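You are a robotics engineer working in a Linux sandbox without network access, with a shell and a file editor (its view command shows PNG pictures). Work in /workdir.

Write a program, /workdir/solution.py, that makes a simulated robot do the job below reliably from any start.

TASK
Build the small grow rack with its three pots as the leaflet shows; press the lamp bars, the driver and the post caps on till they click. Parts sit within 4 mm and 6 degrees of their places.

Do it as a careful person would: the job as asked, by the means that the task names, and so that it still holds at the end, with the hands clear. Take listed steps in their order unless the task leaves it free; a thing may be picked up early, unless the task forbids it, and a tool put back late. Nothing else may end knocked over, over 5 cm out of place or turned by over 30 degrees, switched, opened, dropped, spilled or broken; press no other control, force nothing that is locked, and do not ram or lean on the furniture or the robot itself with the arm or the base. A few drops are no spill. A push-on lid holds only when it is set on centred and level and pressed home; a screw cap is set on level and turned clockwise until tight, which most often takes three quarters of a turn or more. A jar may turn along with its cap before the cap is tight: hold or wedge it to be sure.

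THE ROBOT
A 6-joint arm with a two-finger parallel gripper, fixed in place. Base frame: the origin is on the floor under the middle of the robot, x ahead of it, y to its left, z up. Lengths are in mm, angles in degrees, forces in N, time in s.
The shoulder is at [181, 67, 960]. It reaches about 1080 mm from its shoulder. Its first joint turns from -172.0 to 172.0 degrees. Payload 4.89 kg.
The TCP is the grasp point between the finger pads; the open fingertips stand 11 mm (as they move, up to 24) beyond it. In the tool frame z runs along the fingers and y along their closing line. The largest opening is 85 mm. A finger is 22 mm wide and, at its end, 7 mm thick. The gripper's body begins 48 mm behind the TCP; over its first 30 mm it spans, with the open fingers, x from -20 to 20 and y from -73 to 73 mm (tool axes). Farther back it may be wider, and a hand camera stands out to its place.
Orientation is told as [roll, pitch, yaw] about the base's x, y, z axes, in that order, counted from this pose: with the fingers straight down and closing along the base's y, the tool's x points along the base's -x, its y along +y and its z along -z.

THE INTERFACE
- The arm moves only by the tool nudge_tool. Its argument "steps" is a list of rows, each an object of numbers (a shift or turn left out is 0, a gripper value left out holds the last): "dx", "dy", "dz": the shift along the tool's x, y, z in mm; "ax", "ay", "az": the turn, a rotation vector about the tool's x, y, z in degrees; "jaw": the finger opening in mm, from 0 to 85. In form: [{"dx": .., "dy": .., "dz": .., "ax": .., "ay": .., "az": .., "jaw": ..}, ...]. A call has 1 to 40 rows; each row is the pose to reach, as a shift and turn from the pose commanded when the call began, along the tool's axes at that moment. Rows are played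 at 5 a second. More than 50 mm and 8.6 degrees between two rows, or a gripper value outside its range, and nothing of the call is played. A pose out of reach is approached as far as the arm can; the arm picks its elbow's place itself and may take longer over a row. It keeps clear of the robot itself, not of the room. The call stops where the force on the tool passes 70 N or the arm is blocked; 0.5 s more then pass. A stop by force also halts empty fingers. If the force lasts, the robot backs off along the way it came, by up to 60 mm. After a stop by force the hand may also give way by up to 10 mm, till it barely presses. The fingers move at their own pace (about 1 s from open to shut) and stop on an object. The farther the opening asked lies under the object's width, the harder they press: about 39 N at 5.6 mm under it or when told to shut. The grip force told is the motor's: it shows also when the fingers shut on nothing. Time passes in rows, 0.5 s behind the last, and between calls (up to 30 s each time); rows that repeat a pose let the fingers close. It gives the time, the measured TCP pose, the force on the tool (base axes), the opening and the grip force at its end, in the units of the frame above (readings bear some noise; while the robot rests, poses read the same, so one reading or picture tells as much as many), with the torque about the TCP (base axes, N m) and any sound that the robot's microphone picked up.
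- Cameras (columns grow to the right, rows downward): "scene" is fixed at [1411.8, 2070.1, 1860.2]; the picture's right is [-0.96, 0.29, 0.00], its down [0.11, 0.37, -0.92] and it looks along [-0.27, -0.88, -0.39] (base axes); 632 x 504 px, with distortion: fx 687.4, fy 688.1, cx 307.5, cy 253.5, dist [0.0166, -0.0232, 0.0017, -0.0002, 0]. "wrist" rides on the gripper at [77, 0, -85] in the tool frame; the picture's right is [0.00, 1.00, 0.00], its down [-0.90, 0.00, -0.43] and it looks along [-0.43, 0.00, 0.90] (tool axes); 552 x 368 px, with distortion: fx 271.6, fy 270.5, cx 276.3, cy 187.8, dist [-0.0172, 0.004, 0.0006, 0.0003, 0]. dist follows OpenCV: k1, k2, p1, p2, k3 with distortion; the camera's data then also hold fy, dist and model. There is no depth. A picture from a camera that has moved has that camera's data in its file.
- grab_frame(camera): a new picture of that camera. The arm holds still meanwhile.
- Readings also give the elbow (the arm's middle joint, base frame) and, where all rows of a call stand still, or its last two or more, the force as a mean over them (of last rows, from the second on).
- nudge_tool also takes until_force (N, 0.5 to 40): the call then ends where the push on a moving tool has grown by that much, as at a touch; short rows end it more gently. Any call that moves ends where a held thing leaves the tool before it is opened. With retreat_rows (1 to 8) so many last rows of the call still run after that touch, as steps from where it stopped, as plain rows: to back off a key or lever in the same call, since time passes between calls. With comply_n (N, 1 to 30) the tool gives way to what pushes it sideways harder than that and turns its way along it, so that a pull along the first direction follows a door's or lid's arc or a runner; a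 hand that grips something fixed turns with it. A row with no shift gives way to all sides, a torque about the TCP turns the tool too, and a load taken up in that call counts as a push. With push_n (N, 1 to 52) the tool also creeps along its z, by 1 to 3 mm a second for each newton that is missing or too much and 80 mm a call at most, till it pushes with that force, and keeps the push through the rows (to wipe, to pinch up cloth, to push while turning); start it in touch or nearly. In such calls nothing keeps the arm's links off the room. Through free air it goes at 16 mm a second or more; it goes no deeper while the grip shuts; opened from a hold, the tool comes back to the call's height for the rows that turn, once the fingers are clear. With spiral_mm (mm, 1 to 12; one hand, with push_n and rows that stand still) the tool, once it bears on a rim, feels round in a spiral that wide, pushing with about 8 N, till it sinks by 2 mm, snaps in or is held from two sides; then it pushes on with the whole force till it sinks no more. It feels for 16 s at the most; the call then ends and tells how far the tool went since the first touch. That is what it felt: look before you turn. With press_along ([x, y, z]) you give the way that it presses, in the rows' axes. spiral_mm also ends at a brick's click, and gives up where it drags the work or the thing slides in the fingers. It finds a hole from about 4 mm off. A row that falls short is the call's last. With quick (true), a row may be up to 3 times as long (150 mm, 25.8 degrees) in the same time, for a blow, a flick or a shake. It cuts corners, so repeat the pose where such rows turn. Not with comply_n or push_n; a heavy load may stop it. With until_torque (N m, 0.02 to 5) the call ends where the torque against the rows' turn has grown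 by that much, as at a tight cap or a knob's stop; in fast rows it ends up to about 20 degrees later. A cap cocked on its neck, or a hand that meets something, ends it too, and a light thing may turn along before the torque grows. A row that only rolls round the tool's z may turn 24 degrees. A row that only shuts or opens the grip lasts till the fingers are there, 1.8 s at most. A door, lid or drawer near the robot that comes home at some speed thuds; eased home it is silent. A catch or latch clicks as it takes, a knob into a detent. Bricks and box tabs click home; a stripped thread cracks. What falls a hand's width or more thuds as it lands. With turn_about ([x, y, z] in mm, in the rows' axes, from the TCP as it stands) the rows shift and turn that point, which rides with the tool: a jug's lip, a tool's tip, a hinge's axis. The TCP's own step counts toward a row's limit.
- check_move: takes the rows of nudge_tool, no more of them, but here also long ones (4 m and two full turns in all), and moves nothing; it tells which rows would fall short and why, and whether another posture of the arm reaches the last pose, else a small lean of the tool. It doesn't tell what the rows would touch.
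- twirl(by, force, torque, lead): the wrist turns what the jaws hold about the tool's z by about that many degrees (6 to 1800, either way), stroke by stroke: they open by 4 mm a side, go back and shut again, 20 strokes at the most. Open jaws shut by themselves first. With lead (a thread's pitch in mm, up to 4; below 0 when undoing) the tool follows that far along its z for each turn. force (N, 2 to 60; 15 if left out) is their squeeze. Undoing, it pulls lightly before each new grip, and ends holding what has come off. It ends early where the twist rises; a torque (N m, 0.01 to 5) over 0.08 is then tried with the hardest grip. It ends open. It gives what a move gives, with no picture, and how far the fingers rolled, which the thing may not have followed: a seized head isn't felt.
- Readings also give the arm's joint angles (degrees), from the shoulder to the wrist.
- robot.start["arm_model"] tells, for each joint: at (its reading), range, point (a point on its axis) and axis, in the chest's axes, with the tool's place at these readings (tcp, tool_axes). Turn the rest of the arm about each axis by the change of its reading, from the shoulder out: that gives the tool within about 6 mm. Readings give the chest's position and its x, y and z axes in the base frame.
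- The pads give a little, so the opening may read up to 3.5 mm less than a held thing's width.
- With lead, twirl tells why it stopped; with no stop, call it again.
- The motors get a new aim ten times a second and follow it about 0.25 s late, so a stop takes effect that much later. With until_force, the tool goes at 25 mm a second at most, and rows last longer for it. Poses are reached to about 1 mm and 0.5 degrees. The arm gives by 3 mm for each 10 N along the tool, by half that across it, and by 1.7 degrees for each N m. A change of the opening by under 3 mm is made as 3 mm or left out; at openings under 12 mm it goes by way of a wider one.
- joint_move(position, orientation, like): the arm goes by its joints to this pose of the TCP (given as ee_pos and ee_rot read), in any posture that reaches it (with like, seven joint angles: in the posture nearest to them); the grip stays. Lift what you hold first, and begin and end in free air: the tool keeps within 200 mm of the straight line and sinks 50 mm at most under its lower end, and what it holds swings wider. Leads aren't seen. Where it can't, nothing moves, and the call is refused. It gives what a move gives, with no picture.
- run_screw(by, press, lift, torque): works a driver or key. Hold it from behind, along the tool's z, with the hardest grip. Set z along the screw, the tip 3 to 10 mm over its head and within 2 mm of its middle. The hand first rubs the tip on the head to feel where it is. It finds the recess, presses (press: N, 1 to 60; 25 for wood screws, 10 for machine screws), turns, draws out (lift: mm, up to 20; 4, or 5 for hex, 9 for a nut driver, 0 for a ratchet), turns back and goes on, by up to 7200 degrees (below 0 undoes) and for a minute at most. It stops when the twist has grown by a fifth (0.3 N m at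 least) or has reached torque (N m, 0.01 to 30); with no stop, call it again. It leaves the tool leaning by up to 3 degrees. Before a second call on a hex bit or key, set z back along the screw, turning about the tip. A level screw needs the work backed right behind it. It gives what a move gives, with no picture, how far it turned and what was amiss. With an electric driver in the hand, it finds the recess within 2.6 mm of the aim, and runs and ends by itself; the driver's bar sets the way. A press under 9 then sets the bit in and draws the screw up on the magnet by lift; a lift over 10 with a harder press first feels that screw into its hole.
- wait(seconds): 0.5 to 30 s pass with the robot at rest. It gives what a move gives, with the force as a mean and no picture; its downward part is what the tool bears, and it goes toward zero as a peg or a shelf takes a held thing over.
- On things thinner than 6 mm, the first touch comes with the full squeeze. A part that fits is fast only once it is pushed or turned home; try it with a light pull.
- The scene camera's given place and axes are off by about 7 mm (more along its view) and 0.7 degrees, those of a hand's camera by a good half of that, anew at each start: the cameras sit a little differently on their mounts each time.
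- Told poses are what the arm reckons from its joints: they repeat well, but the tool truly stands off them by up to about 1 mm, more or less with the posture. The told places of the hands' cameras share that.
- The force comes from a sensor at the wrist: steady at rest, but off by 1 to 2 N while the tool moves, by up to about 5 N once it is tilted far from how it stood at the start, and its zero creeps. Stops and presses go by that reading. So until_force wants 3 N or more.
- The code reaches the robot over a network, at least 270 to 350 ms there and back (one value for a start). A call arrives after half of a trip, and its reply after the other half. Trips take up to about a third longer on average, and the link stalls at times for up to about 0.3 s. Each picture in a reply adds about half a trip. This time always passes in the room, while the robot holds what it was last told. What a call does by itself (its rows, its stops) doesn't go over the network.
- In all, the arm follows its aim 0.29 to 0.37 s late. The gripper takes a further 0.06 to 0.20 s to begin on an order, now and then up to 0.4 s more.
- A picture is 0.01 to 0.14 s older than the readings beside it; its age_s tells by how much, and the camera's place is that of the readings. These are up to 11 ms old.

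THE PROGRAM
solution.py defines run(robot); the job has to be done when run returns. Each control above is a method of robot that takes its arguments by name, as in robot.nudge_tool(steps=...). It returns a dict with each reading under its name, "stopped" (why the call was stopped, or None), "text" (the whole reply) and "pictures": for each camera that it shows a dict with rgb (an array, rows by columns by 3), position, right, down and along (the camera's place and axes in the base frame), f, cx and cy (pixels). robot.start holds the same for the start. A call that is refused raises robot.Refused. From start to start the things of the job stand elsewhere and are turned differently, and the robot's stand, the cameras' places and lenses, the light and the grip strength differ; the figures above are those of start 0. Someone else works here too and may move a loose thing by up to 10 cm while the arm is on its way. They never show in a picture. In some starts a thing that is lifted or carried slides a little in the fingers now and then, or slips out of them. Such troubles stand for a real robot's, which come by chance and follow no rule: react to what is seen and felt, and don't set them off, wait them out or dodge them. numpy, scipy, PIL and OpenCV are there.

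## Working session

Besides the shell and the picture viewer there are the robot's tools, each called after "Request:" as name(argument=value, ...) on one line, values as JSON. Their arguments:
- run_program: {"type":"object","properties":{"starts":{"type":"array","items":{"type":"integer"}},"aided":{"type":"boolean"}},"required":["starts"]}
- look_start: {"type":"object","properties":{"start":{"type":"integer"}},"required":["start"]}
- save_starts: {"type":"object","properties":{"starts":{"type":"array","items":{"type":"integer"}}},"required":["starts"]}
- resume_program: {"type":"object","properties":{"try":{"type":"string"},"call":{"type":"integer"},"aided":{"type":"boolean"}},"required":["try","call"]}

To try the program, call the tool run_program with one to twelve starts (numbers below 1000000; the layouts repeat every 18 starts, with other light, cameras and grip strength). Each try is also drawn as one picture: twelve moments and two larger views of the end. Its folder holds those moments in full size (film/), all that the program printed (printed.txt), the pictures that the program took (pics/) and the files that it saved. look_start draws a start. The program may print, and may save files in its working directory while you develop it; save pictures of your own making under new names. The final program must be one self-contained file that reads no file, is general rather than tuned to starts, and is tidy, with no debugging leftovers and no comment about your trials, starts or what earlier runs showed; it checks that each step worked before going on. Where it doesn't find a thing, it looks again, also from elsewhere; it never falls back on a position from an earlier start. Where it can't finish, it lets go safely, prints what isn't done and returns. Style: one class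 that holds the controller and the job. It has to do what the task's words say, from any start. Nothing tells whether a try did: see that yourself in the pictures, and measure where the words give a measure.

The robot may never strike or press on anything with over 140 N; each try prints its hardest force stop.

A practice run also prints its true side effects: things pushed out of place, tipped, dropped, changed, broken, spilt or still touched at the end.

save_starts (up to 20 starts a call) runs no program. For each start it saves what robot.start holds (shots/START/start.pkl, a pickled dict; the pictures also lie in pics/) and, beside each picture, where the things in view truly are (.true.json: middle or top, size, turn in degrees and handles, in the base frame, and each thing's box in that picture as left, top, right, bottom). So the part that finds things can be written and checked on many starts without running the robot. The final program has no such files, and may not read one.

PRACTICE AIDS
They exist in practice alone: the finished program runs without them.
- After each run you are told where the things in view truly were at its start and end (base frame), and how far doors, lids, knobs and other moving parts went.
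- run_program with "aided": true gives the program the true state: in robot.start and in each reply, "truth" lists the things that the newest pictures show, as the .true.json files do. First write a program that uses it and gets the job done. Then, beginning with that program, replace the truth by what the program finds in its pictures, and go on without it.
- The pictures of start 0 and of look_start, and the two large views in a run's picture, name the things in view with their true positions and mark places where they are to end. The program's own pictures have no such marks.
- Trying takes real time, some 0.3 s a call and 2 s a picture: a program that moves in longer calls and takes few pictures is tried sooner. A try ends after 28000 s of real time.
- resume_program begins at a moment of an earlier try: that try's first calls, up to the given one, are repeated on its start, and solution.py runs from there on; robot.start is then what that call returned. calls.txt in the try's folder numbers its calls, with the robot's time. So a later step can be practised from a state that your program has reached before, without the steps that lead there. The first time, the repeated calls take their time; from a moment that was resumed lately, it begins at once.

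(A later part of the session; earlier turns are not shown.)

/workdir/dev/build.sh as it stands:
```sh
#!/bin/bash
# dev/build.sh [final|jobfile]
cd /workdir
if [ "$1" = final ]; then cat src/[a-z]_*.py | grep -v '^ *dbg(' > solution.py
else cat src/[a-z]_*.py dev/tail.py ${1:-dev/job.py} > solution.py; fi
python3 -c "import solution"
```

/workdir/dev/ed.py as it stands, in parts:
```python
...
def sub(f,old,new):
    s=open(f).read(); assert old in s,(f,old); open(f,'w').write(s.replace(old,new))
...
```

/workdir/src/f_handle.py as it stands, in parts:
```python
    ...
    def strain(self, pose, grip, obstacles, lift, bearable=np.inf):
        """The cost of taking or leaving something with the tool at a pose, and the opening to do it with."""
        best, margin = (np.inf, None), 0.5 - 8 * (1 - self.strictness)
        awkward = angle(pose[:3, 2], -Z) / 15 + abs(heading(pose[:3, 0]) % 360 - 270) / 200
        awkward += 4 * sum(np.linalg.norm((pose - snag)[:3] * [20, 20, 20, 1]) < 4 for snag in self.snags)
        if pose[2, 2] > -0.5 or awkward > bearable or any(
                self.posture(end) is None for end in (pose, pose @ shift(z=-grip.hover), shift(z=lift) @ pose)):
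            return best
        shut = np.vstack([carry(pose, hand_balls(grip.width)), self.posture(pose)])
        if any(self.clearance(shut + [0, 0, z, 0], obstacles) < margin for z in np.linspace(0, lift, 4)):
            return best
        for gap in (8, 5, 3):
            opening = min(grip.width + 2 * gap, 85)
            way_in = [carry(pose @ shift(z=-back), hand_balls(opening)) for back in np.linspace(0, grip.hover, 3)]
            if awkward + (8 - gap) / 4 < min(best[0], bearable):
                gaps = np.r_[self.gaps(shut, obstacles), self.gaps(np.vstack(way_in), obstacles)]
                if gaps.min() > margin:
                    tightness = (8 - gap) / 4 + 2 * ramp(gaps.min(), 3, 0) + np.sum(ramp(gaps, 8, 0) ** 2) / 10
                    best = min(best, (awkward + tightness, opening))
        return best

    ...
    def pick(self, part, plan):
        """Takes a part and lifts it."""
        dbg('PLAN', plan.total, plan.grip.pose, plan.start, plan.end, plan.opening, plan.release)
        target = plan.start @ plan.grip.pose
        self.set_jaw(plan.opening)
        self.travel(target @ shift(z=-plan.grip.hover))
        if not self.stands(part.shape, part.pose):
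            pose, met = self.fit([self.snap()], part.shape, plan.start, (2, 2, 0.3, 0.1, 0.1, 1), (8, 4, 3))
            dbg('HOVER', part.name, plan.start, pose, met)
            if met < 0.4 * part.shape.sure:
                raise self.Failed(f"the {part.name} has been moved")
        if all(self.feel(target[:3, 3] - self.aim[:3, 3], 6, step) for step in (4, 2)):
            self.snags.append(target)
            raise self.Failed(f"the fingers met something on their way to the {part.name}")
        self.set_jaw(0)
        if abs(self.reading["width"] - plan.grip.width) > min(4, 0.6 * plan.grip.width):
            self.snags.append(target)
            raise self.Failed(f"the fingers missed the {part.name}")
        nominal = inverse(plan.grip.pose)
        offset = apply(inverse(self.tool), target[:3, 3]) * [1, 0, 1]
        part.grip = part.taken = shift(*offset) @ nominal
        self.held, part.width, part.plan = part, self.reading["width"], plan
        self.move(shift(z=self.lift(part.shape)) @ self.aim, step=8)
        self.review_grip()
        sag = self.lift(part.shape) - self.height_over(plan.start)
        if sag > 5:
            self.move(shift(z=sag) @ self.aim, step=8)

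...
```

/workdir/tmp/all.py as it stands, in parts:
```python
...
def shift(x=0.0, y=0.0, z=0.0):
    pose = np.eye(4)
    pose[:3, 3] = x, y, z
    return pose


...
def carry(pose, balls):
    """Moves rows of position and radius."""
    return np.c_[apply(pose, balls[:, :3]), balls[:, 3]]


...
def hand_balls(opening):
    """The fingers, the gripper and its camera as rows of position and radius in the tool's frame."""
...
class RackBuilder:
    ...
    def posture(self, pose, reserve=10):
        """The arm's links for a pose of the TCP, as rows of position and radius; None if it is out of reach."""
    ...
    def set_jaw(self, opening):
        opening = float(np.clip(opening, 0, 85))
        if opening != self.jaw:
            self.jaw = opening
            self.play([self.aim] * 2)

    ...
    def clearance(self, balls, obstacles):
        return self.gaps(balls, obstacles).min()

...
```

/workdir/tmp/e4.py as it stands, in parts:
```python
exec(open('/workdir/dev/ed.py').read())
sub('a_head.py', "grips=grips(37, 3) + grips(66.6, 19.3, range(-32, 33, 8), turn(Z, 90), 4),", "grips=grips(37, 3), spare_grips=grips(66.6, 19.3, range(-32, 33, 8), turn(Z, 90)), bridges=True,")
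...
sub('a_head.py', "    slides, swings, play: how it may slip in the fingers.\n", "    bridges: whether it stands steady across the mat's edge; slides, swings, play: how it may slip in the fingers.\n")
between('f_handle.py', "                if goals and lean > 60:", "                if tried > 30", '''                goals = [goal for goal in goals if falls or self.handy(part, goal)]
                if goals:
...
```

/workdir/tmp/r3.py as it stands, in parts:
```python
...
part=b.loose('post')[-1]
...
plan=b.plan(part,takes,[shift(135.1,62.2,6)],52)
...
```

```bash
cd /workdir; cat dev/ed.py; cat > tmp/e.py <<'E'
exec(open('/workdir/dev/ed.py').read())
sub('f_handle.py','''        if pose[2, 2] > -0.5 or awkward > bearable or any(
                self.posture(end) is None for end in (pose, pose @ shift(z=-grip.hover), shift(z=lift) @ pose)):
            return best
        shut = np.vstack([carry(pose, hand_balls(grip.width)), self.posture(pose)])
        if any(self.clearance(shut + [0, 0, z, 0], obstacles) < margin for z in np.linspace(0, lift, 4)):
            return best
''','''        if pose[2, 2] > -0.5 or awkward > bearable:
            return best
        arms = [self.posture(end) for end in (pose, pose @ shift(z=-grip.hover), shift(z=lift) @ pose)]
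        if any(arm is None for arm in arms) or self.clearance(np.vstack(arms), obstacles) < 2:
            return best
        shut = np.vstack([carry(pose, hand_balls(grip.width)), arms[0]])
        if any(self.clearance(shut + [0, 0, z, 0], obstacles) < margin for z in np.linspace(0, lift, 4)):
            return best
''')
sub('f_handle.py','''        """Takes a part and lifts it."""
''','''        """Takes a part and lifts it. A grip that doesn't get hold of it stays noted as a snag."""
''')
sub('f_handle.py','''        target = plan.start @ plan.grip.pose
        self.set_jaw(plan.opening)
''','''        target = plan.start @ plan.grip.pose
        self.snags.append(target)
        self.set_jaw(plan.opening)
''')
sub('f_handle.py','''            self.snags.append(target)
            raise self.Failed(f"the fingers met''','''            raise self.Failed(f"the fingers met''')
sub('f_handle.py','''            self.snags.append(target)
            raise self.Failed(f"the fingers missed the {part.name}")
''','''            raise self.Failed(f"the fingers missed the {part.name}")
        self.snags.pop()
''')
E
cd src; python3 ../tmp/e.py; cd ..; export OMP_NUM_THREADS=1 OPENBLAS_NUM_THREADS=1; python3 tmp/r3.py 2>&1 | head -8; cat dev/plan.py
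```

```text
import os
os.chdir('/workdir/src')
def sub(f,old,new):
    s=open(f).read(); assert old in s,(f,old); open(f,'w').write(s.replace(old,new))
def between(f,a,b,new):
    s=open(f).read(); i=s.index(a); j=s.index(b,i+1) if b else len(s); open(f,'w').write(s[:i]+new+s[j:])
[('post', '[-215.0 -130.0 0.0|0.0 0.0 0.0]'), ('post', '[-215.0 -65.0 0.0|0.0 0.0 0.0]'), ('post', '[-215.0 0.0 0.0|0.0 0.0 0.0]'), ('post', '[242.3 -52.4 7.2|-82.5 84.6 -21.5]')]
[-20.4 0.0 107.1|180.0 50.0 180.0] [242.2 -52.6 7.1|84.8 81.4 145.9] 28.81
[308.3 53.8 50.8|11.0 38.7 68.1] [238.8 49.9 109.0|-0.0 -19.5 -29.3]
16.388366558764858 30.0
[-11.       -14.05      23.473871   0.      ] [314.1243193   43.34080191  23.86608511   0.        ]
[array([[-2.91436745e-01, -8.66253010e-01, -4.05795942e-01,
         3.08273262e+02],
       [-7.24033014e-01,  4.76994084e-01, -4.98249775e-01,
# dev/plan.py "range(18)" [mess seed] [v]: the job with perfect perception and no robot: tests planning only
exec(open('dev/off.py').read())
import os, multiprocessing as mp, traceback
def state(n):
    f=f'/workdir/data/p{n}.pkl'
    if not os.path.exists(f):
        b,vs,tr=load(n); sv=vs[4:9]; bg=b.background=b.map_background(sv)
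        for name in PARTS: b.detect(sv,name,[shift(x,y) for x,y in HOLDER] if name=='post' else [])
        for p in b.loose('bar'): p.pose=b.orient(b.seeing(vs[4:],apply(p.pose,p.shape.core),4),p.shape,p.pose)
        if b.lacking('cap'): b.add_part('cap',shift(-190,90))
        pickle.dump((b.world,b.mount,b.links,bg,[(p.name,p.pose) for p in b.loose()]),open(f,'wb'))
    return pickle.load(open(f,'rb'))
ODD={'post':[91.3],'collar':[101.7,180,0],'cap':[90,180,0],'driver':[90,180,'end',0],'bar':[90,180,0],'frame':[0],'tray':[0],'kale pot':[83.2,0],'shiso pot':[83.2,0],'radish pot':[83.2,0]}
class Fake(RackBuilder):
    def play(s,poses,**o):
        if not o and s.watch:
            ob=s.obstacles()
            for p in poses[::2]:
                if s.posture(p,0) is None: s.notes.append('UNREACHABLE')
        s.commanded=inverse(s.world)@poses[-1]; s.rows+=len(poses)
        w=max(s.jaw,s.grab if s.jaw==0 else 0); s.reading=dict(width=w,stopped=None); return True
    tool=property(lambda s:s.world@s.commanded if hasattr(s,'commanded') else np.eye(4))
    def snap(s): return None
    def calibrate(s): pass
    def survey(s):
        if not s.uncharted: return
        n=len(s.look(((x,-90,0),360,90,18) for x in (420,210,0,-210,-420))+s.look_at(*HOLDER_LOOK))
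        if n<6: s.notes.append(f'survey{n}')
        s.uncharted=[]
    def fit(s,views,shape,pose,*a,**k): return pose,1.0
    def inspect(s,part):
        n=len(s.look_round(part.shape,part.pose)+s.look_at(apply(part.pose,part.shape.middle),160,110,0))
        if n<3: s.notes.append(f'{part.name} views{n}')
    def review_grip(s,bumped=False): pass
    def feel(s,way,limit,step=2):
        if s.held is None: s.commanded=inverse(s.world)@shift(*way)@s.aim; return False
        s.commanded=inverse(s.world)@s.goal@inverse(s.held.grip); s.clicked=True; return True
    def pick(s,part,plan):
        s.grab=plan.grip.width; t=angle((plan.start@plan.grip.pose)[:3,2],-Z); e=angle((plan.end@plan.grip.pose)[:3,2],-Z)
        if plan.total>6: s.notes.append(f'{part.name}:c{plan.total:.0f}/{t:.0f}/{e:.0f}')
        RackBuilder.pick(s,part,plan)
    def insert(s,goal,*a): s.goal=goal; RackBuilder.insert(s,goal,*a)
    def put_down(s,goal):
        s.goal=goal; s.notes.append(f'relay {s.held.name} {s.held.pose[:2,3].round()}->{goal[:2,3].round()} t{angle(goal[:3,2],Z):.0f}'); RackBuilder.put_down(s,goal)
    def let_go(s,o):
        p=s.held; RackBuilder.let_go(s,o)
        if 20<angle(p.pose[:3,2],Z)<60: p.pose=s.set_down(p.shape,shift(*p.pose[:3,3])@turn(Z,heading(p.pose[:3,0])))
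    def persist(s,f,*a):
        try: return f(*a)
        except s.Failed as t: raise RuntimeError(str(t)) from t
    def build_in(s,step):
        if s.rng is not None and s.rng.random()<0.35 and s.loose(step.name):
            carrier=s.done[step.carrier].pose@step.place
            p=min(s.loose(step.name),key=lambda part: np.linalg.norm(part.pose[:2,3]-carrier[:2,3])); odd=ODD[p.name][s.rng.integers(len(ODD[p.name]))]
            for _ in range(50):
                big=p.name in('frame','tray','bar'); yaw=heading(p.pose[:3,0])+s.rng.normal()*20 if big else s.rng.uniform(0,360)
                q=s.set_down(p.shape,shift(*(p.pose[:3,3]+s.rng.uniform(-70,70,3)))@turn(Z,yaw)@(turn(Y,90) if odd=='end' else turn(X,odd))@shift(*-p.shape.middle))
                pts=apply(q,p.shape.hull)
                if s.clearance(np.pad(pts[pts[:,2]>1],((0,0),(0,1))),s.obstacles([p]))>0 and apply(q,p.shape.middle)[1]>-250 and abs(s.aim[:3,3]-q[:3,3]).max()>90:
                    p.pose=q; s.notes.append(f'<{p.name} {odd} {apply(q,p.shape.middle)[:2].round()}>'); break
        return RackBuilder.build_in(s,step)
def one(n):
    W,mount,links,bg,parts=state(n%18); st=pickle.load(open(f'/workdir/shots/{n%18}/start.pkl','rb'))
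    b=Fake(SimpleNamespace(start=st,Refused=KeyError)); b.world,b.mount,b.links,b.background=W,mount,links,bg
    b.commanded=inverse(W)@shift(0,-100,280)@turn(Z,90)@DOWN; b.notes=[]; b.rows=0; b.grab=0; b.watch=True
    b.rng=np.random.default_rng(n) if n>=18 else None
    for a,p in parts: b.add_part(a,p)
    t=time.process_time(); out='ok'
    import io,contextlib
    try:
        with contextlib.redirect_stdout(io.StringIO()) as o: b.build()
        if len(b.done)<=len(LEAFLET): out='FAIL '+o.getvalue()[:80]
    except RuntimeError as e: out=f'FAIL {e}'
    except Exception: out='CRASH '+traceback.format_exc()[-200:]
    notes=b.notes if len(sys.argv)>2 or n<18 else b.notes[-3:] if out!='ok' else []
    return f'{n}: {out} cpu{time.process_time()-t:.0f} '+'; '.join(notes).replace('. ',' ').replace('.]',']').replace('  ',' ')
if __name__=='__main__':
    with mp.Pool() as P:
        r=P.map(one,eval(sys.argv[1]),1)
    quiet=[x for x in r if x.split()[1]=='ok' and len(x.split())==3]
    print('\n'.join(x for x in r if x not in quiet)); print(len(quiet),'plain ok')
```

```bash
cd /workdir; export OMP_NUM_THREADS=1 OPENBLAS_NUM_THREADS=1; time python3 dev/plan.py "range(18)" | cut -c1-250; cat dev/job.py; dev/build.sh
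```

```text
0: ok cpu46 relay cap [-134 127]->[-168 -161] t90; relay frame [-407 -30]->[-370 -40] t0; cap:c10/35/55; relay cap [-168 -161]->[-160 -160] t0
1: ok cpu19 survey5
2: ok cpu25 bar:c7/0/50; relay bar [ -34 -249]->[-250 -195] t40
5: ok cpu27 bar:c7/1/50; relay bar [ 86 -248]->[ 256 -103] t40
6: ok cpu25 bar:c6/0/50; relay bar [ -69 -239]->[-285 -100] t40
7: ok cpu24 cap:c10/34/55; relay cap [ 23 -231]->[ 20 -190] t0
8: ok cpu25 relay cap [157 109]->[260 -10] t0
9: ok cpu20 frame:c7/24/24
10: ok cpu22 cap:c10/36/55; relay cap [-135 -225]->[-100 -190] t0
11: ok cpu24 relay cap [-179  1]->[-160 -160] t0; relay frame [-426 -49]->[-400 -130] t0
14: ok cpu74 cap:c12/35/55; relay cap [-50 145]->[-183 -186] t90; bar:c7/0/0; relay cap [ 223 -225]->[ 230 -182] t89; cap:c16/37/55; relay cap [ 230 -182]->[ 230 -190] t0; cap:c10/45/45; relay cap [-183 -186]->[-220 -190] t0
15: ok cpu25 cap:c9/44/45; relay cap [-124 -235]->[-160 -190] t0
6 plain ok
def job(b, rec):
    b.build()
real	3m51.589s
user	7m36.358s
sys	0m2.958s
```

Request:
run_program(starts=[84,86,87,88,89,90,92,95])

```text
start 84: the program ran to its end; ended at 1300 s after 570 calls; force stops 0; side effects: none; picture: runs/040_start84/film.png
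truly, at the start (base frame, mm): drip tray middle [382.0, -403.0, 758.0], turned -45.0 degrees; kale pot middle [535.0, -421.0, 780.0], turned 88.0 degrees; shiso pot middle [358.0, -222.0, 780.0], turned -46.0 degrees; radish pot middle [453.0, -332.0, 780.0], turned -132.0 degrees; chrome post middle [746.0, 81.0, 835.0], turned -135.0 degrees; tapered collar middle [390.0, -168.0, 758.0], turned 124.0 degrees; chrome post middle [792.0, 35.0, 835.0], turned -135.0 degrees; tapered collar middle [454.0, -225.0, 758.0], turned -135.0 degrees; chrome post middle [838.0, -11.0, 835.0], turned -135.0 degrees; tapered collar middle [496.0, -267.0, 758.0], turned -135.0 degrees; chrome post middle [884.0, -57.0, 835.0], turned -135.0 degrees; tapered collar middle [539.0, -322.0, 758.0], turned -64.0 degrees; lamp frame middle [906.0, 187.0, 760.0], turned 157.0 degrees; lamp bar middle [594.0, -71.0, 763.0], turned -135.0 degrees; lamp bar middle [555.0, -32.0, 763.0], turned -135.0 degrees; clip-on driver middle [587.0, -361.0, 762.0], turned -45.0 degrees
truly, at the end (base frame, mm): drip tray middle [685.0, -163.0, 782.0], turned 45.0 degrees; kale pot middle [737.0, -111.0, 808.0], turned 45.0 degrees; shiso pot middle [684.0, -163.0, 808.0], turned -135.0 degrees; radish pot middle [634.0, -215.0, 808.0], turned 134.0 degrees; chrome post middle [738.0, -23.0, 841.0], turned -135.0 degrees; tapered collar middle [737.0, -24.0, 901.0], turned 128.0 degrees; chrome post middle [547.0, -214.0, 841.0], turned -135.0 degrees; chrome post middle [825.0, -111.0, 841.0], turned -135.0 degrees; tapered collar middle [547.0, -215.0, 901.0], turned -119.0 degrees; chrome post middle [634.0, -302.0, 841.0], turned -136.0 degrees; lamp frame middle [686.0, -163.0, 906.0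], turned 45.0 degrees; lamp bar middle [712.0, -188.0, 920.0], turned 45.0 degrees; lamp bar middle [661.0, -137.0, 920.0], turned 45.0 degrees; clip-on driver middle [589.0, -298.0, 775.0], turned -4.0 degrees; post cap middle [503.0, -192.0, 756.0], turned 147.0 degrees; post cap middle [710.0, 16.0, 756.0], turned -1.0 degrees
Trying again: stopped in row 10: the held thing left the tool.
Trying again: no driver is to be seen.
Trying again: the driver isn't where it was seen.
Trying again: no driver is to be seen.
Trying again: the driver isn't where it was seen.
Trying again: the driver isn't where it was seen.
Stopped: the driver can't be taken. Not done: driver, cap 1, cap 2, cap 3, cap 4.

start 86: the program ran to its end; ended at 1698 s after 666 calls; force stops 0; side effects: none; picture: runs/040_start86/film.png
truly, at the start (base frame, mm): drip tray middle [372.0, -638.0, 757.0], turned -114.0 degrees; kale pot middle [516.0, -537.0, 780.0], turned -138.0 degrees; shiso pot middle [378.0, -436.0, 780.0], turned 112.0 degrees; radish pot middle [472.0, -474.0, 780.0], turned -26.0 degrees; chrome post middle [746.0, -60.0, 835.0], turned -135.0 degrees; tapered collar middle [299.0, -384.0, 758.0], turned -15.0 degrees; chrome post middle [792.0, -106.0, 835.0], turned -135.0 degrees; tapered collar middle [454.0, -366.0, 758.0], turned -135.0 degrees; chrome post middle [838.0, -152.0, 835.0], turned -135.0 degrees; tapered collar middle [495.0, -396.0, 758.0], turned 58.0 degrees; chrome post middle [884.0, -198.0, 835.0], turned -135.0 degrees; tapered collar middle [539.0, -451.0, 758.0], turned -135.0 degrees; lamp frame middle [928.0, 62.0, 760.0], turned 51.0 degrees; lamp bar middle [594.0, -212.0, 763.0], turned -135.0 degrees; lamp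 bar middle [572.0, -182.0, 763.0], turned -135.0 degrees; clip-on driver middle [587.0, -502.0, 762.0], turned -45.0 degrees
truly, at the end (base frame, mm): drip tray middle [688.0, -304.0, 782.0], turned 45.0 degrees; kale pot middle [739.0, -251.0, 808.0], turned -135.0 degrees; shiso pot middle [688.0, -303.0, 808.0], turned 45.0 degrees; radish pot middle [636.0, -355.0, 808.0], turned -135.0 degrees; chrome post middle [738.0, -165.0, 841.0], turned -135.0 degrees; tapered collar middle [738.0, -165.0, 902.0], turned -15.0 degrees; chrome post middle [547.0, -356.0, 841.0], turned -135.0 degrees; chrome post middle [825.0, -252.0, 841.0], turned -135.0 degrees; tapered collar middle [547.0, -356.0, 901.0], turned 29.0 degrees; chrome post middle [634.0, -443.0, 841.0], turned -134.0 degrees; lamp frame middle [686.0, -304.0, 906.0], turned -135.0 degrees; lamp bar middle [711.0, -330.0, 920.0], turned -135.0 degrees; lamp bar middle [660.0, -279.0, 920.0], turned 45.0 degrees; clip-on driver middle [686.0, -304.0, 926.0], turned -135.0 degrees; post cap middle [825.0, -252.0, 926.0], turned -161.0 degrees; post cap middle [547.0, -356.0, 926.0], turned 159.0 degrees
Trying again: stopped in row 4: the held thing left the tool.
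Trying again: the bar can't be taken.
The rack is built.

start 87: the program ran to its end; ended at 1275 s after 531 calls; force stops 0; side effects: none; picture: runs/040_start87/film.png
truly, at the start (base frame, mm): drip tray middle [331.0, -659.0, 757.0], turned -98.0 degrees; kale pot middle [481.0, -573.0, 780.0], turned -138.0 degrees; shiso pot middle [313.0, -383.0, 780.0], turned 61.0 degrees; radish pot middle [417.0, -509.0, 780.0], turned -132.0 degrees; chrome post middle [711.0, -95.0, 835.0], turned -135.0 degrees; tapered collar middle [363.0, -299.0, 756.0], turned -34.0 degrees; chrome post middle [757.0, -141.0, 835.0], turned -135.0 degrees; tapered collar middle [414.0, -359.0, 758.0], turned 79.0 degrees; chrome post middle [803.0, -187.0, 835.0], turned -135.0 degrees; tapered collar middle [370.0, -433.0, 758.0], turned -9.0 degrees; chrome post middle [849.0, -233.0, 835.0], turned -135.0 degrees; tapered collar middle [327.0, -468.0, 758.0], turned 178.0 degrees; lamp frame middle [882.0, -22.0, 760.0], turned 162.0 degrees; lamp bar middle [546.0, -252.0, 763.0], turned 51.0 degrees; lamp bar middle [520.0, -209.0, 763.0], turned -135.0 degrees; clip-on driver middle [483.0, -459.0, 762.0], turned -76.0 degrees
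truly, at the end (base frame, mm): drip tray middle [651.0, -338.0, 782.0], turned 45.0 degrees; kale pot middle [703.0, -286.0, 808.0], turned -135.0 degrees; shiso pot middle [651.0, -337.0, 808.0], turned 135.0 degrees; radish pot middle [599.0, -389.0, 808.0], turned -45.0 degrees; chrome post middle [702.0, -200.0, 841.0], turned -135.0 degrees; chrome post middle [511.0, -391.0, 841.0], turned -135.0 degrees; chrome post middle [790.0, -288.0, 841.0], turned -135.0 degrees; tapered collar middle [512.0, -391.0, 901.0], turned -11.0 degrees; chrome post middle [599.0, -479.0, 841.0], turned -136.0 degrees; tapered collar middle [702.0, -200.0, 901.0], turned 176.0 degrees; lamp frame middle [651.0, -339.0, 906.0], turned 45.0 degrees; lamp bar middle [676.0, -365.0, 920.0], turned -135.0 degrees; lamp bar middle [625.0, -314.0, 920.0], turned -135.0 degrees; clip-on driver middle [651.0, -339.0, 926.0], turned -135.0 degrees; post cap middle [599.0, -479.0, 926.0], turned 94.0 degrees; post cap middle [790.0, -288.0, 926.0], turned 42.0 degrees
The rack is built.

start 88: the program ran to its end; ended at 1281 s after 539 calls; force stops 0; side effects: none; picture: runs/040_start88/film.png
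truly, at the start (base frame, mm): drip tray middle [307.0, -642.0, 757.0], turned -162.0 degrees; kale pot middle [480.0, -542.0, 780.0], turned -136.0 degrees; shiso pot middle [318.0, -410.0, 780.0], turned -135.0 degrees; radish pot middle [382.0, -474.0, 780.0], turned -132.0 degrees; chrome post middle [675.0, -60.0, 835.0], turned -135.0 degrees; tapered collar middle [222.0, -402.0, 758.0], turned -111.0 degrees; chrome post middle [721.0, -106.0, 835.0], turned -135.0 degrees; tapered collar middle [364.0, -330.0, 758.0], turned -3.0 degrees; chrome post middle [767.0, -152.0, 835.0], turned -135.0 degrees; tapered collar middle [426.0, -409.0, 758.0], turned -135.0 degrees; chrome post middle [813.0, -198.0, 835.0], turned -135.0 degrees; tapered collar middle [468.0, -451.0, 758.0], turned -135.0 degrees; lamp frame middle [916.0, -37.0, 760.0], turned -42.0 degrees; lamp bar middle [523.0, -212.0, 763.0], turned -135.0 degrees; lamp bar middle [484.0, -173.0, 763.0], turned -135.0 degrees; clip-on driver middle [537.0, -499.0, 762.0], turned 132.0 degrees
truly, at the end (base frame, mm): drip tray middle [617.0, -304.0, 782.0], turned -135.0 degrees; kale pot middle [668.0, -251.0, 808.0], turned -135.0 degrees; shiso pot middle [617.0, -303.0, 808.0], turned 135.0 degrees; radish pot middle [565.0, -356.0, 808.0], turned 135.0 degrees; chrome post middle [667.0, -165.0, 841.0], turned -135.0 degrees; tapered collar middle [667.0, -165.0, 901.0], turned -108.0 degrees; chrome post middle [476.0, -356.0, 841.0], turned -134.0 degrees; chrome post middle [755.0, -252.0, 841.0], turned -135.0 degrees; tapered collar middle [476.0, -356.0, 901.0], turned -119.0 degrees; chrome post middle [564.0, -444.0, 841.0], turned -135.0 degrees; lamp frame middle [615.0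, -304.0, 906.0], turned 45.0 degrees; lamp bar middle [641.0, -329.0, 920.0], turned -135.0 degrees; lamp bar middle [590.0, -279.0, 920.0], turned -135.0 degrees; clip-on driver middle [615.0, -304.0, 926.0], turned 45.0 degrees; post cap middle [563.0, -444.0, 926.0], turned -144.0 degrees; post cap middle [755.0, -252.0, 926.0], turned 90.0 degrees
Trying again: the cap isn't where it was seen.
The rack is built.

start 89: the program ran to its end; ended at 1294 s after 534 calls; force stops 0; side effects: none; picture: runs/040_start89/film.png
truly, at the start (base frame, mm): drip tray middle [344.0, -646.0, 758.0], turned 141.0 degrees; kale pot middle [470.0, -599.0, 780.0], turned 22.0 degrees; shiso pot middle [334.0, -407.0, 780.0], turned -140.0 degrees; radish pot middle [417.0, -509.0, 780.0], turned -132.0 degrees; chrome post middle [711.0, -96.0, 835.0], turned -135.0 degrees; tapered collar middle [376.0, -359.0, 758.0], turned -135.0 degrees; chrome post middle [757.0, -142.0, 835.0], turned -135.0 degrees; tapered collar middle [419.0, -402.0, 758.0], turned -135.0 degrees; chrome post middle [803.0, -188.0, 835.0], turned -135.0 degrees; chrome post middle [848.0, -234.0, 835.0], turned -135.0 degrees; lamp frame middle [859.0, -60.0, 760.0], turned -45.0 degrees; lamp bar middle [559.0, -248.0, 763.0], turned -135.0 degrees; lamp bar middle [448.0, -202.0, 748.0], turned -136.0 degrees; clip-on driver middle [568.0, -561.0, 762.0], turned 19.0 degrees; post cap middle [675.0, -115.0, 756.0], turned 120.0 degrees; post cap middle [564.0, -111.0, 756.0], turned 94.0 degrees
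truly, at the end (base frame, mm): drip tray middle [651.0, -341.0, 782.0], turned -135.0 degrees; kale pot middle [703.0, -288.0, 808.0], turned 45.0 degrees; shiso pot middle [652.0, -341.0, 808.0], turned 135.0 degrees; radish pot middle [600.0, -393.0, 808.0], turned 135.0 degrees; chrome post middle [702.0, -200.0, 841.0], turned -135.0 degrees; chrome post middle [511.0, -391.0, 841.0], turned -135.0 degrees; tapered collar middle [511.0, -391.0, 901.0], turned -135.0 degrees; chrome post middle [790.0, -288.0, 841.0], turned -135.0 degrees; tapered collar middle [702.0, -201.0, 901.0], turned 77.0 degrees; chrome post middle [599.0, -479.0, 841.0], turned -135.0 degrees; lamp frame middle [650.0, -339.0, 906.0], turned 45.0 degrees; lamp bar middle [676.0, -365.0, 920.0], turned -135.0 degrees; lamp bar middle [625.0, -314.0, 920.0], turned -135.0 degrees; clip-on driver middle [650.0, -339.0, 926.0], turned 45.0 degrees; post cap middle [511.0, -391.0, 926.0], turned -134.0 degrees; post cap middle [702.0, -201.0, 926.0], turned 92.0 degrees
Trying again: the shiso pot isn't where it was seen.
The rack is built.

start 90: the program ran to its end; ended at 1334 s after 551 calls; force stops 0; side effects: none; picture: runs/040_start90/film.png
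truly, at the start (base frame, mm): drip tray middle [437.0, -655.0, 756.0], turned -125.0 degrees; kale pot middle [622.0, -573.0, 780.0], turned -138.0 degrees; shiso pot middle [495.0, -445.0, 780.0], turned -135.0 degrees; radish pot middle [453.0, -393.0, 780.0], turned -44.0 degrees; chrome post middle [852.0, -95.0, 835.0], turned -135.0 degrees; tapered collar middle [479.0, -337.0, 758.0], turned 85.0 degrees; chrome post middle [898.0, -141.0, 835.0], turned -135.0 degrees; tapered collar middle [560.0, -402.0, 758.0], turned -135.0 degrees; chrome post middle [944.0, -187.0, 835.0], turned -135.0 degrees; tapered collar middle [616.0, -442.0, 758.0], turned 63.0 degrees; chrome post middle [990.0, -233.0, 835.0], turned -135.0 degrees; tapered collar middle [518.0, -508.0, 758.0], turned -110.0 degrees; lamp frame middle [1059.0, -30.0, 760.0], turned 71.0 degrees; lamp bar middle [700.0, -247.0, 763.0], turned -135.0 degrees; lamp bar middle [671.0, -127.0, 754.0], turned 53.0 degrees; clip-on driver middle [693.0, -537.0, 762.0], turned -45.0 degrees
truly, at the end (base frame, mm): drip tray middle [791.0, -340.0, 782.0], turned 45.0 degrees; kale pot middle [842.0, -287.0, 808.0], turned -135.0 degrees; shiso pot middle [791.0, -340.0, 808.0], turned -45.0 degrees; radish pot middle [739.0, -391.0, 808.0], turned 45.0 degrees; chrome post middle [844.0, -200.0, 841.0], turned -135.0 degrees; chrome post middle [653.0, -391.0, 841.0], turned -135.0 degrees; tapered collar middle [653.0, -391.0, 901.0], turned -137.0 degrees; chrome post middle [931.0, -288.0, 841.0], turned -105.0 degrees; chrome post middle [740.0, -479.0, 841.0], turned -150.0 degrees; tapered collar middle [844.0, -200.0, 901.0], turned -114.0 degrees; lamp frame middle [792.0, -340.0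, 906.0], turned -135.0 degrees; lamp bar middle [817.0, -365.0, 920.0], turned 45.0 degrees; lamp bar middle [767.0, -314.0, 920.0], turned 45.0 degrees; clip-on driver middle [792.0, -340.0, 926.0], turned -135.0 degrees; post cap middle [740.0, -479.0, 926.0], turned -106.0 degrees; post cap middle [932.0, -288.0, 926.0], turned 63.0 degrees
The rack is built.

start 92: the program ran to its end; ended at 1315 s after 550 calls; force stops 0; side effects: none; picture: runs/040_start92/film.png
truly, at the start (base frame, mm): drip tray middle [276.0, -690.0, 756.0], turned -31.0 degrees; kale pot middle [443.0, -634.0, 780.0], turned 136.0 degrees; shiso pot middle [327.0, -499.0, 780.0], turned 55.0 degrees; radish pot middle [382.0, -545.0, 780.0], turned -132.0 degrees; chrome post middle [675.0, -131.0, 835.0], turned -135.0 degrees; tapered collar middle [274.0, -543.0, 758.0], turned 137.0 degrees; chrome post middle [721.0, -177.0, 835.0], turned -135.0 degrees; tapered collar middle [396.0, -381.0, 758.0], turned 136.0 degrees; chrome post middle [767.0, -223.0, 835.0], turned -135.0 degrees; tapered collar middle [219.0, -499.0, 758.0], turned -63.0 degrees; chrome post middle [813.0, -269.0, 835.0], turned -135.0 degrees; tapered collar middle [468.0, -522.0, 758.0], turned -135.0 degrees; lamp frame middle [890.0, -44.0, 760.0], turned 172.0 degrees; lamp bar middle [523.0, -283.0, 763.0], turned -135.0 degrees; lamp bar middle [458.0, -170.0, 750.0], turned 50.0 degrees; clip-on driver middle [516.0, -573.0, 762.0], turned -45.0 degrees
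truly, at the end (base frame, mm): drip tray middle [614.0, -375.0, 782.0], turned 45.0 degrees; kale pot middle [666.0, -323.0, 808.0], turned 135.0 degrees; shiso pot middle [613.0, -375.0, 808.0], turned 135.0 degrees; radish pot middle [561.0, -426.0, 808.0], turned -45.0 degrees; chrome post middle [667.0, -236.0, 841.0], turned -134.0 degrees; chrome post middle [476.0, -427.0, 841.0], turned -129.0 degrees; tapered collar middle [476.0, -427.0, 901.0], turned 134.0 degrees; chrome post middle [754.0, -323.0, 841.0], turned -136.0 degrees; tapered collar middle [667.0, -236.0, 901.0], turned -61.0 degrees; chrome post middle [563.0, -514.0, 841.0], turned -135.0 degrees; lamp frame middle [615.0, -375.0, 906.0], turned -135.0 degrees; lamp bar middle [641.0, -400.0, 920.0], turned -135.0 degrees; lamp bar middle [590.0, -349.0, 920.0], turned 45.0 degrees; clip-on driver middle [615.0, -375.0, 926.0], turned -135.0 degrees; post cap middle [476.0, -427.0, 926.0], turned -99.0 degrees; post cap middle [754.0, -323.0, 926.0], turned 72.0 degrees
The rack is built.

start 95: the program ran to its end; ended at 1493 s after 611 calls; force stops 0; side effects: none; picture: runs/040_start95/film.png
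truly, at the start (base frame, mm): drip tray middle [340.0, -549.0, 756.0], turned -21.0 degrees; kale pot middle [532.0, -487.0, 780.0], turned 178.0 degrees; shiso pot middle [389.0, -339.0, 780.0], turned -135.0 degrees; radish pot middle [453.0, -403.0, 780.0], turned -132.0 degrees; chrome post middle [746.0, 11.0, 835.0], turned -135.0 degrees; tapered collar middle [412.0, -253.0, 758.0], turned -135.0 degrees; chrome post middle [792.0, -35.0, 835.0], turned -135.0 degrees; tapered collar middle [454.0, -296.0, 758.0], turned -135.0 degrees; chrome post middle [838.0, -81.0, 835.0], turned -135.0 degrees; tapered collar middle [496.0, -338.0, 758.0], turned -135.0 degrees; chrome post middle [884.0, -127.0, 835.0], turned -135.0 degrees; tapered collar middle [524.0, -375.0, 758.0], turned -70.0 degrees; lamp frame middle [908.0, 98.0, 760.0], turned 47.0 degrees; lamp bar middle [594.0, -141.0, 763.0], turned -135.0 degrees; lamp bar middle [444.0, -114.0, 750.0], turned 46.0 degrees; clip-on driver middle [587.0, -431.0, 762.0], turned -45.0 degrees
truly, at the end (base frame, mm): drip tray middle [687.0, -234.0, 782.0], turned 45.0 degrees; kale pot middle [738.0, -182.0, 808.0], turned 135.0 degrees; shiso pot middle [687.0, -235.0, 808.0], turned -45.0 degrees; radish pot middle [635.0, -286.0, 808.0], turned -45.0 degrees; chrome post middle [738.0, -94.0, 841.0], turned -135.0 degrees; chrome post middle [547.0, -285.0, 841.0], turned -135.0 degrees; tapered collar middle [738.0, -93.0, 901.0], turned -131.0 degrees; chrome post middle [825.0, -182.0, 841.0], turned -136.0 degrees; tapered collar middle [547.0, -285.0, 901.0], turned -120.0 degrees; chrome post middle [634.0, -373.0, 841.0], turned -135.0 degrees; lamp frame middle [686.0, -233.0, 906.0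], turned -135.0 degrees; lamp bar middle [711.0, -258.0, 920.0], turned 45.0 degrees; lamp bar middle [660.0, -208.0, 920.0], turned 45.0 degrees; clip-on driver middle [686.0, -233.0, 926.0], turned -135.0 degrees; post cap middle [634.0, -373.0, 926.0], turned -106.0 degrees; post cap middle [825.0, -181.0, 926.0], turned -136.0 degrees
Trying again: stopped in row 5: the held thing left the tool.
Trying again: the collar isn't where it was seen.
The rack is built.
```

```bash
cd /workdir; grep -n "TROUBLE\|PLAN\|===== dr\|PUT\|INSPECT dr\|ORIENT\|left the" runs/040_start84/log.txt | cut -c1-260 | sed -n '/===== dr/,$p' | head -50; cat dev/crop.py
```

```text
572:===== driver [-0.2 -0.0 163.7|0.0 0.0 0.0]
581:ORIENT [210.0 69.7 0.4|0.0 0.0 90.0] 0.9 0.85 1.02 [196.3 69.0 15.2|88.9 1.5 90.2] 0.77 -0.66 0.67 [210.1 69.8 28.6|-179.2 0.4 90.0] 0.89 -0.85 0.77 [224.3 69.2 15.8|-91.1 1.5 90.2] 0.77 -0.86 0.64
582:INSPECT driver [210.0 69.7 0.4|0.0 0.0 90.0]
583:PLAN 4.09 [-0.0 -2.6 28.1|-180.0 8.0 -90.0] [210.0 69.7 0.4|0.0 0.0 90.0] [-0.2 -0.0 163.7|0.0 0.0 0.0] 76 76
593:  #412 t947.1 n25  [198.3 64.8 229.5|0.3 -7.4 174.1] w 11.6 g 1.2 F [-0.2 -0.6  0.4] heard: thud stopped in row 10: the held thing left the tool; the commanded pose is now the measured one
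594:TROUBLE stopped in row 10: the held thing left the tool
634:===== driver [-0.2 -0.0 163.7|0.0 0.0 0.0]
635:TROUBLE no driver is to be seen
653:===== driver [-0.2 -0.0 163.7|0.0 0.0 0.0]
661:TROUBLE the driver isn't where it was seen
699:===== driver [-0.2 -0.0 163.7|0.0 0.0 0.0]
700:TROUBLE no driver is to be seen
718:===== driver [-0.2 -0.0 163.7|0.0 0.0 0.0]
726:TROUBLE the driver isn't where it was seen
744:===== driver [-0.2 -0.0 163.7|0.0 0.0 0.0]
752:TROUBLE the driver isn't where it was seen
770:===== driver [-0.2 -0.0 163.7|0.0 0.0 0.0]
778:ORIENT [153.8 17.1 35.8|40.8 89.1 80.7] 0.36 -0.43 0.1 [152.1 39.4 31.2|-122.1 88.1 -171.7] 0.37 0.43 0.43 [175.0 35.3 36.2|-108.5 88.3 111.4] 0.37 -0.42 0.1 [170.2 18.1 30.8|57.9 88.1 -171.7] 0.37 -0.43 0.3
787:ORIENT [151.2 40.8 24.7|-32.8 84.7 -84.4] 0.18 -0.21 -0.06 [172.2 37.6 20.4|71.7 70.7 -73.4] 0.31 -0.35 0.06 [169.3 17.6 29.9|175.1 66.9 -60.4] 0.27 -0.89 -0.06 [149.1 22.0 23.3|-108.3 70.7 -73.4] 0.31 -0.1 0.1
788:INSPECT driver [149.1 22.0 23.3|-108.3 70.7 -73.4]
789:TROUBLE the driver can't be taken
# dev/crop.py RUN "n:x,y,z,half[:shape:yaw:roll];..." [size cols] : crops round world points, optional overlay
exec(open('dev/off.py').read())
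b,view,R=reopen(sys.argv[1]); size=int(sys.argv[3]) if len(sys.argv)>3 else 400; ims=[]
for w in sys.argv[2].split(';'):
    p=w.split(':'); v=view(int(p[0])); x,y,z,h=map(float,p[1].split(','))
    it=[]
    if len(p)>2:
        sh=SHAPES[p[2]]; q=list(map(float,p[3].split(','))); it=[(sh,shift(*q[:3])@turn(Z,q[3])@turn(X,q[4] if len(q)>4 else 0))]
    ims.append(crop(b,v,it,np.array([x,y,z]),h,size))
geo.sheet(ims,int(sys.argv[4]) if len(sys.argv)>4 else 3)
```

View /workdir/runs/040_start84/film.png

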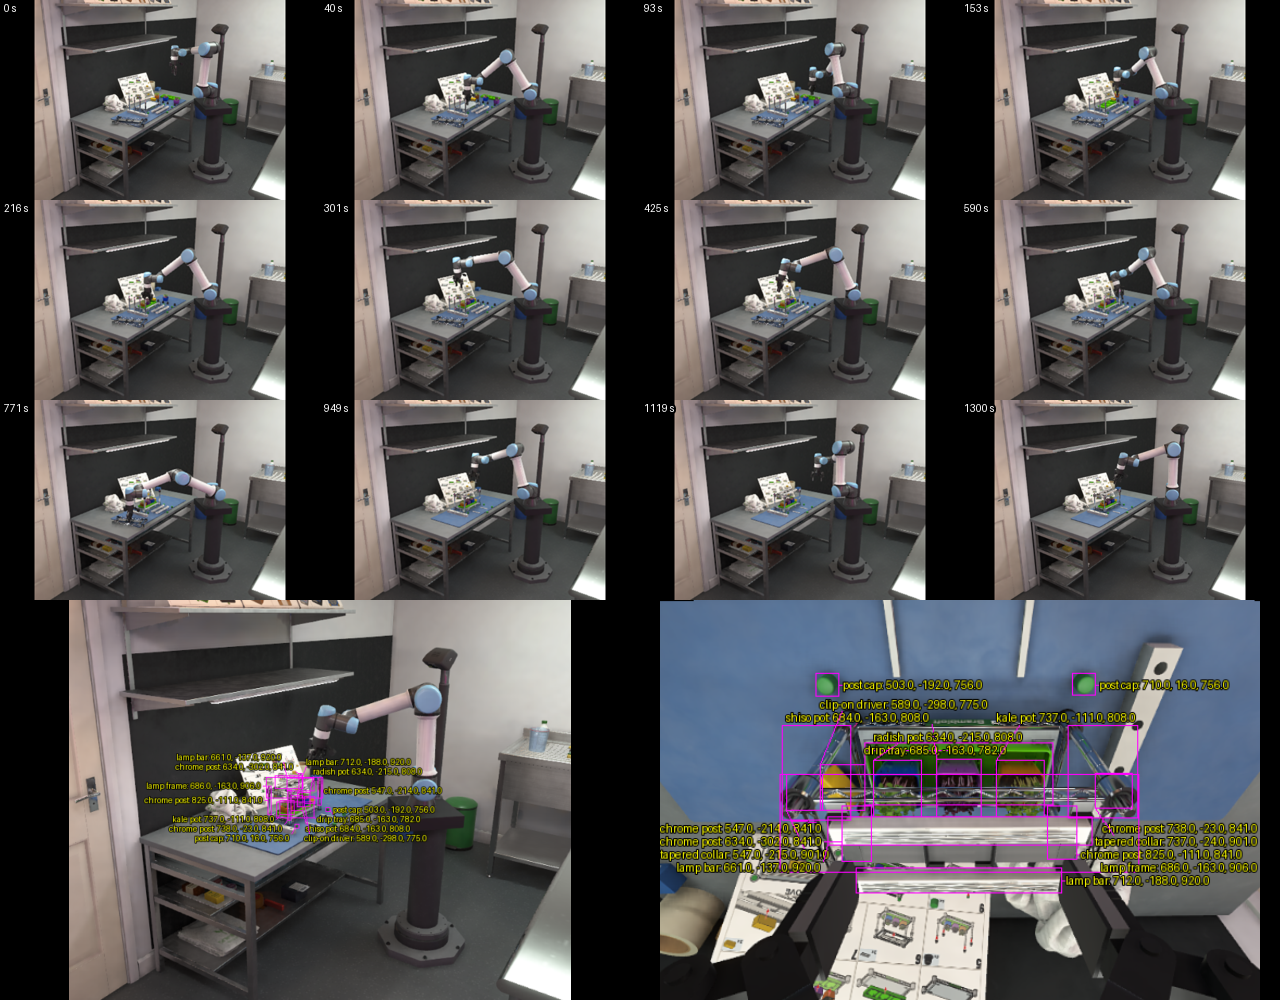

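```bash
cd /workdir; sed -n '584,596p;770,789p' runs/040_start84/log.txt | cut -c1-200; export OMP_NUM_THREADS=1; python3 dev/crop.py 040_start84 "$(sed -n '770,789p' runs/040_start84/log.txt | grep pic | sed 's/ *#\([0-9]*\) pic/\1:160,27,27,70/' | paste -sd';')" 300 4
```

```text
  #405 t931.0 n2  [237.9 88.3 62.2|-0.0 25.6 34.8] w 76.0 g 0.0 F [-0.  -0.7 -0.3]
  #406 t936.5 n23  [216.5 69.7 58.9|-0.1 -8.0 179.9] w 76.0 g 0.1 F [-0.3  0.  -0.1]
  #407 pic
HOVER driver [210.0 69.7 0.4|0.0 0.0 90.0] [209.5 69.6 0.2|0.0 -0.0 90.0] 0.81
  #408 t939.5 n8 {'until_force': 6} [213.3 69.6 28.4|-0.1 -8.0 179.9] w 76.0 g 0.1 F [-0.1 -0.9  0.1]
  #409 t942.0 n2  [213.3 69.7 28.7|0.0 -8.0 179.9] w 60.0 g 36.4 F [ 0.1 -0.2  0.3]
  #410 t943.7 n4  [212.8 69.6 48.7|-0.1 -8.0 179.9] w 60.0 g 36.5 F [-0.4 -0.2 -0.7]
  #411 pic
GRIP driver [-0.01  0.07  0.33] [-0.06  0.03  0.08] [ 0.98  0.94  0.87  0.15 -0.04  0.04]
  #412 t947.1 n25  [198.3 64.8 229.5|0.3 -7.4 174.1] w 11.6 g 1.2 F [-0.2 -0.6  0.4] heard: thud stopped in row 10: the held thing left the tool; the commanded pose is now the measured one
TROUBLE stopped in row 10: the held thing left the tool
  #413 t949.4 n2  [198.3 65.0 229.2|0.2 -7.5 174.1] w 76.0 g 0.0 F [-0.2 -0.2 -0. ]
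  #414 t951.1 n4  [201.6 64.1 253.9|0.2 -7.5 174.1] w 76.0 g 0.1 F [-0.3 -0.6 -0.1]
===== driver [-0.2 -0.0 163.7|0.0 0.0 0.0]
  #553 t1253.7 n19  [129.7 0.7 237.1|0.2 5.5 34.8] w 85.2 g 0.0 F [-0.3 -0.7  0.2]
  #554 pic
  #555 t1259.6 n22  [190.2 15.1 149.4|-0.1 -4.4 160.2] w 85.2 g 0.0 F [-0.  -0.3  0.4]
  #556 pic
  #557 t1268.0 n34  [193.6 18.4 79.7|-0.1 25.7 -10.1] w 85.2 g 0.2 F [-0.6 -0.8  0.7]
  #558 pic
candidates [153.9 17.0 35.0|-56.6 89.0 -17.1] 0.37 [159.6 10.1 32.5|60.8 89.2 100.8] 0.33 [163.0 28.4 12.1|5.7 -5.5 129.4] 0.31
ORIENT [153.8 17.1 35.8|40.8 89.1 80.7] 0.36 -0.43 0.1 [152.1 39.4 31.2|-122.1 88.1 -171.7] 0.37 0.43 0.43 [175.0 35.3 36.2|-108.5 88.3 111.4] 0.37 -0.42 0.1 [170.2 18.1 30.8|57.9 88.1 -171.7] 0.37 -0
  #559 t1275.5 n22  [151.9 -94.3 201.5|0.1 -19.6 85.5] w 85.2 g 0.1 F [-0.1 -0.1  0.8]
  #560 pic
  #561 t1281.4 n22  [178.1 27.7 95.1|0.2 -19.4 175.4] w 85.2 g 0.1 F [-0.4 -0.8 -0.1]
  #562 pic
  #563 t1284.1 n7  [195.8 45.5 116.2|0.0 -19.5 -154.6] w 85.2 g 0.0 F [-0.4 -1.3  0.1]
  #564 pic
  #565 t1287.0 n7  [194.6 78.1 137.9|-0.1 -19.5 -124.8] w 85.2 g 0.0 F [-0.5 -0.8 -0.4]
  #566 pic
ORIENT [151.2 40.8 24.7|-32.8 84.7 -84.4] 0.18 -0.21 -0.06 [172.2 37.6 20.4|71.7 70.7 -73.4] 0.31 -0.35 0.06 [169.3 17.6 29.9|175.1 66.9 -60.4] 0.27 -0.89 -0.06 [149.1 22.0 23.3|-108.3 70.7 -73.4] 0.3
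INSPECT driver [149.1 22.0 23.3|-108.3 70.7 -73.4]
TROUBLE the driver can't be taken
```

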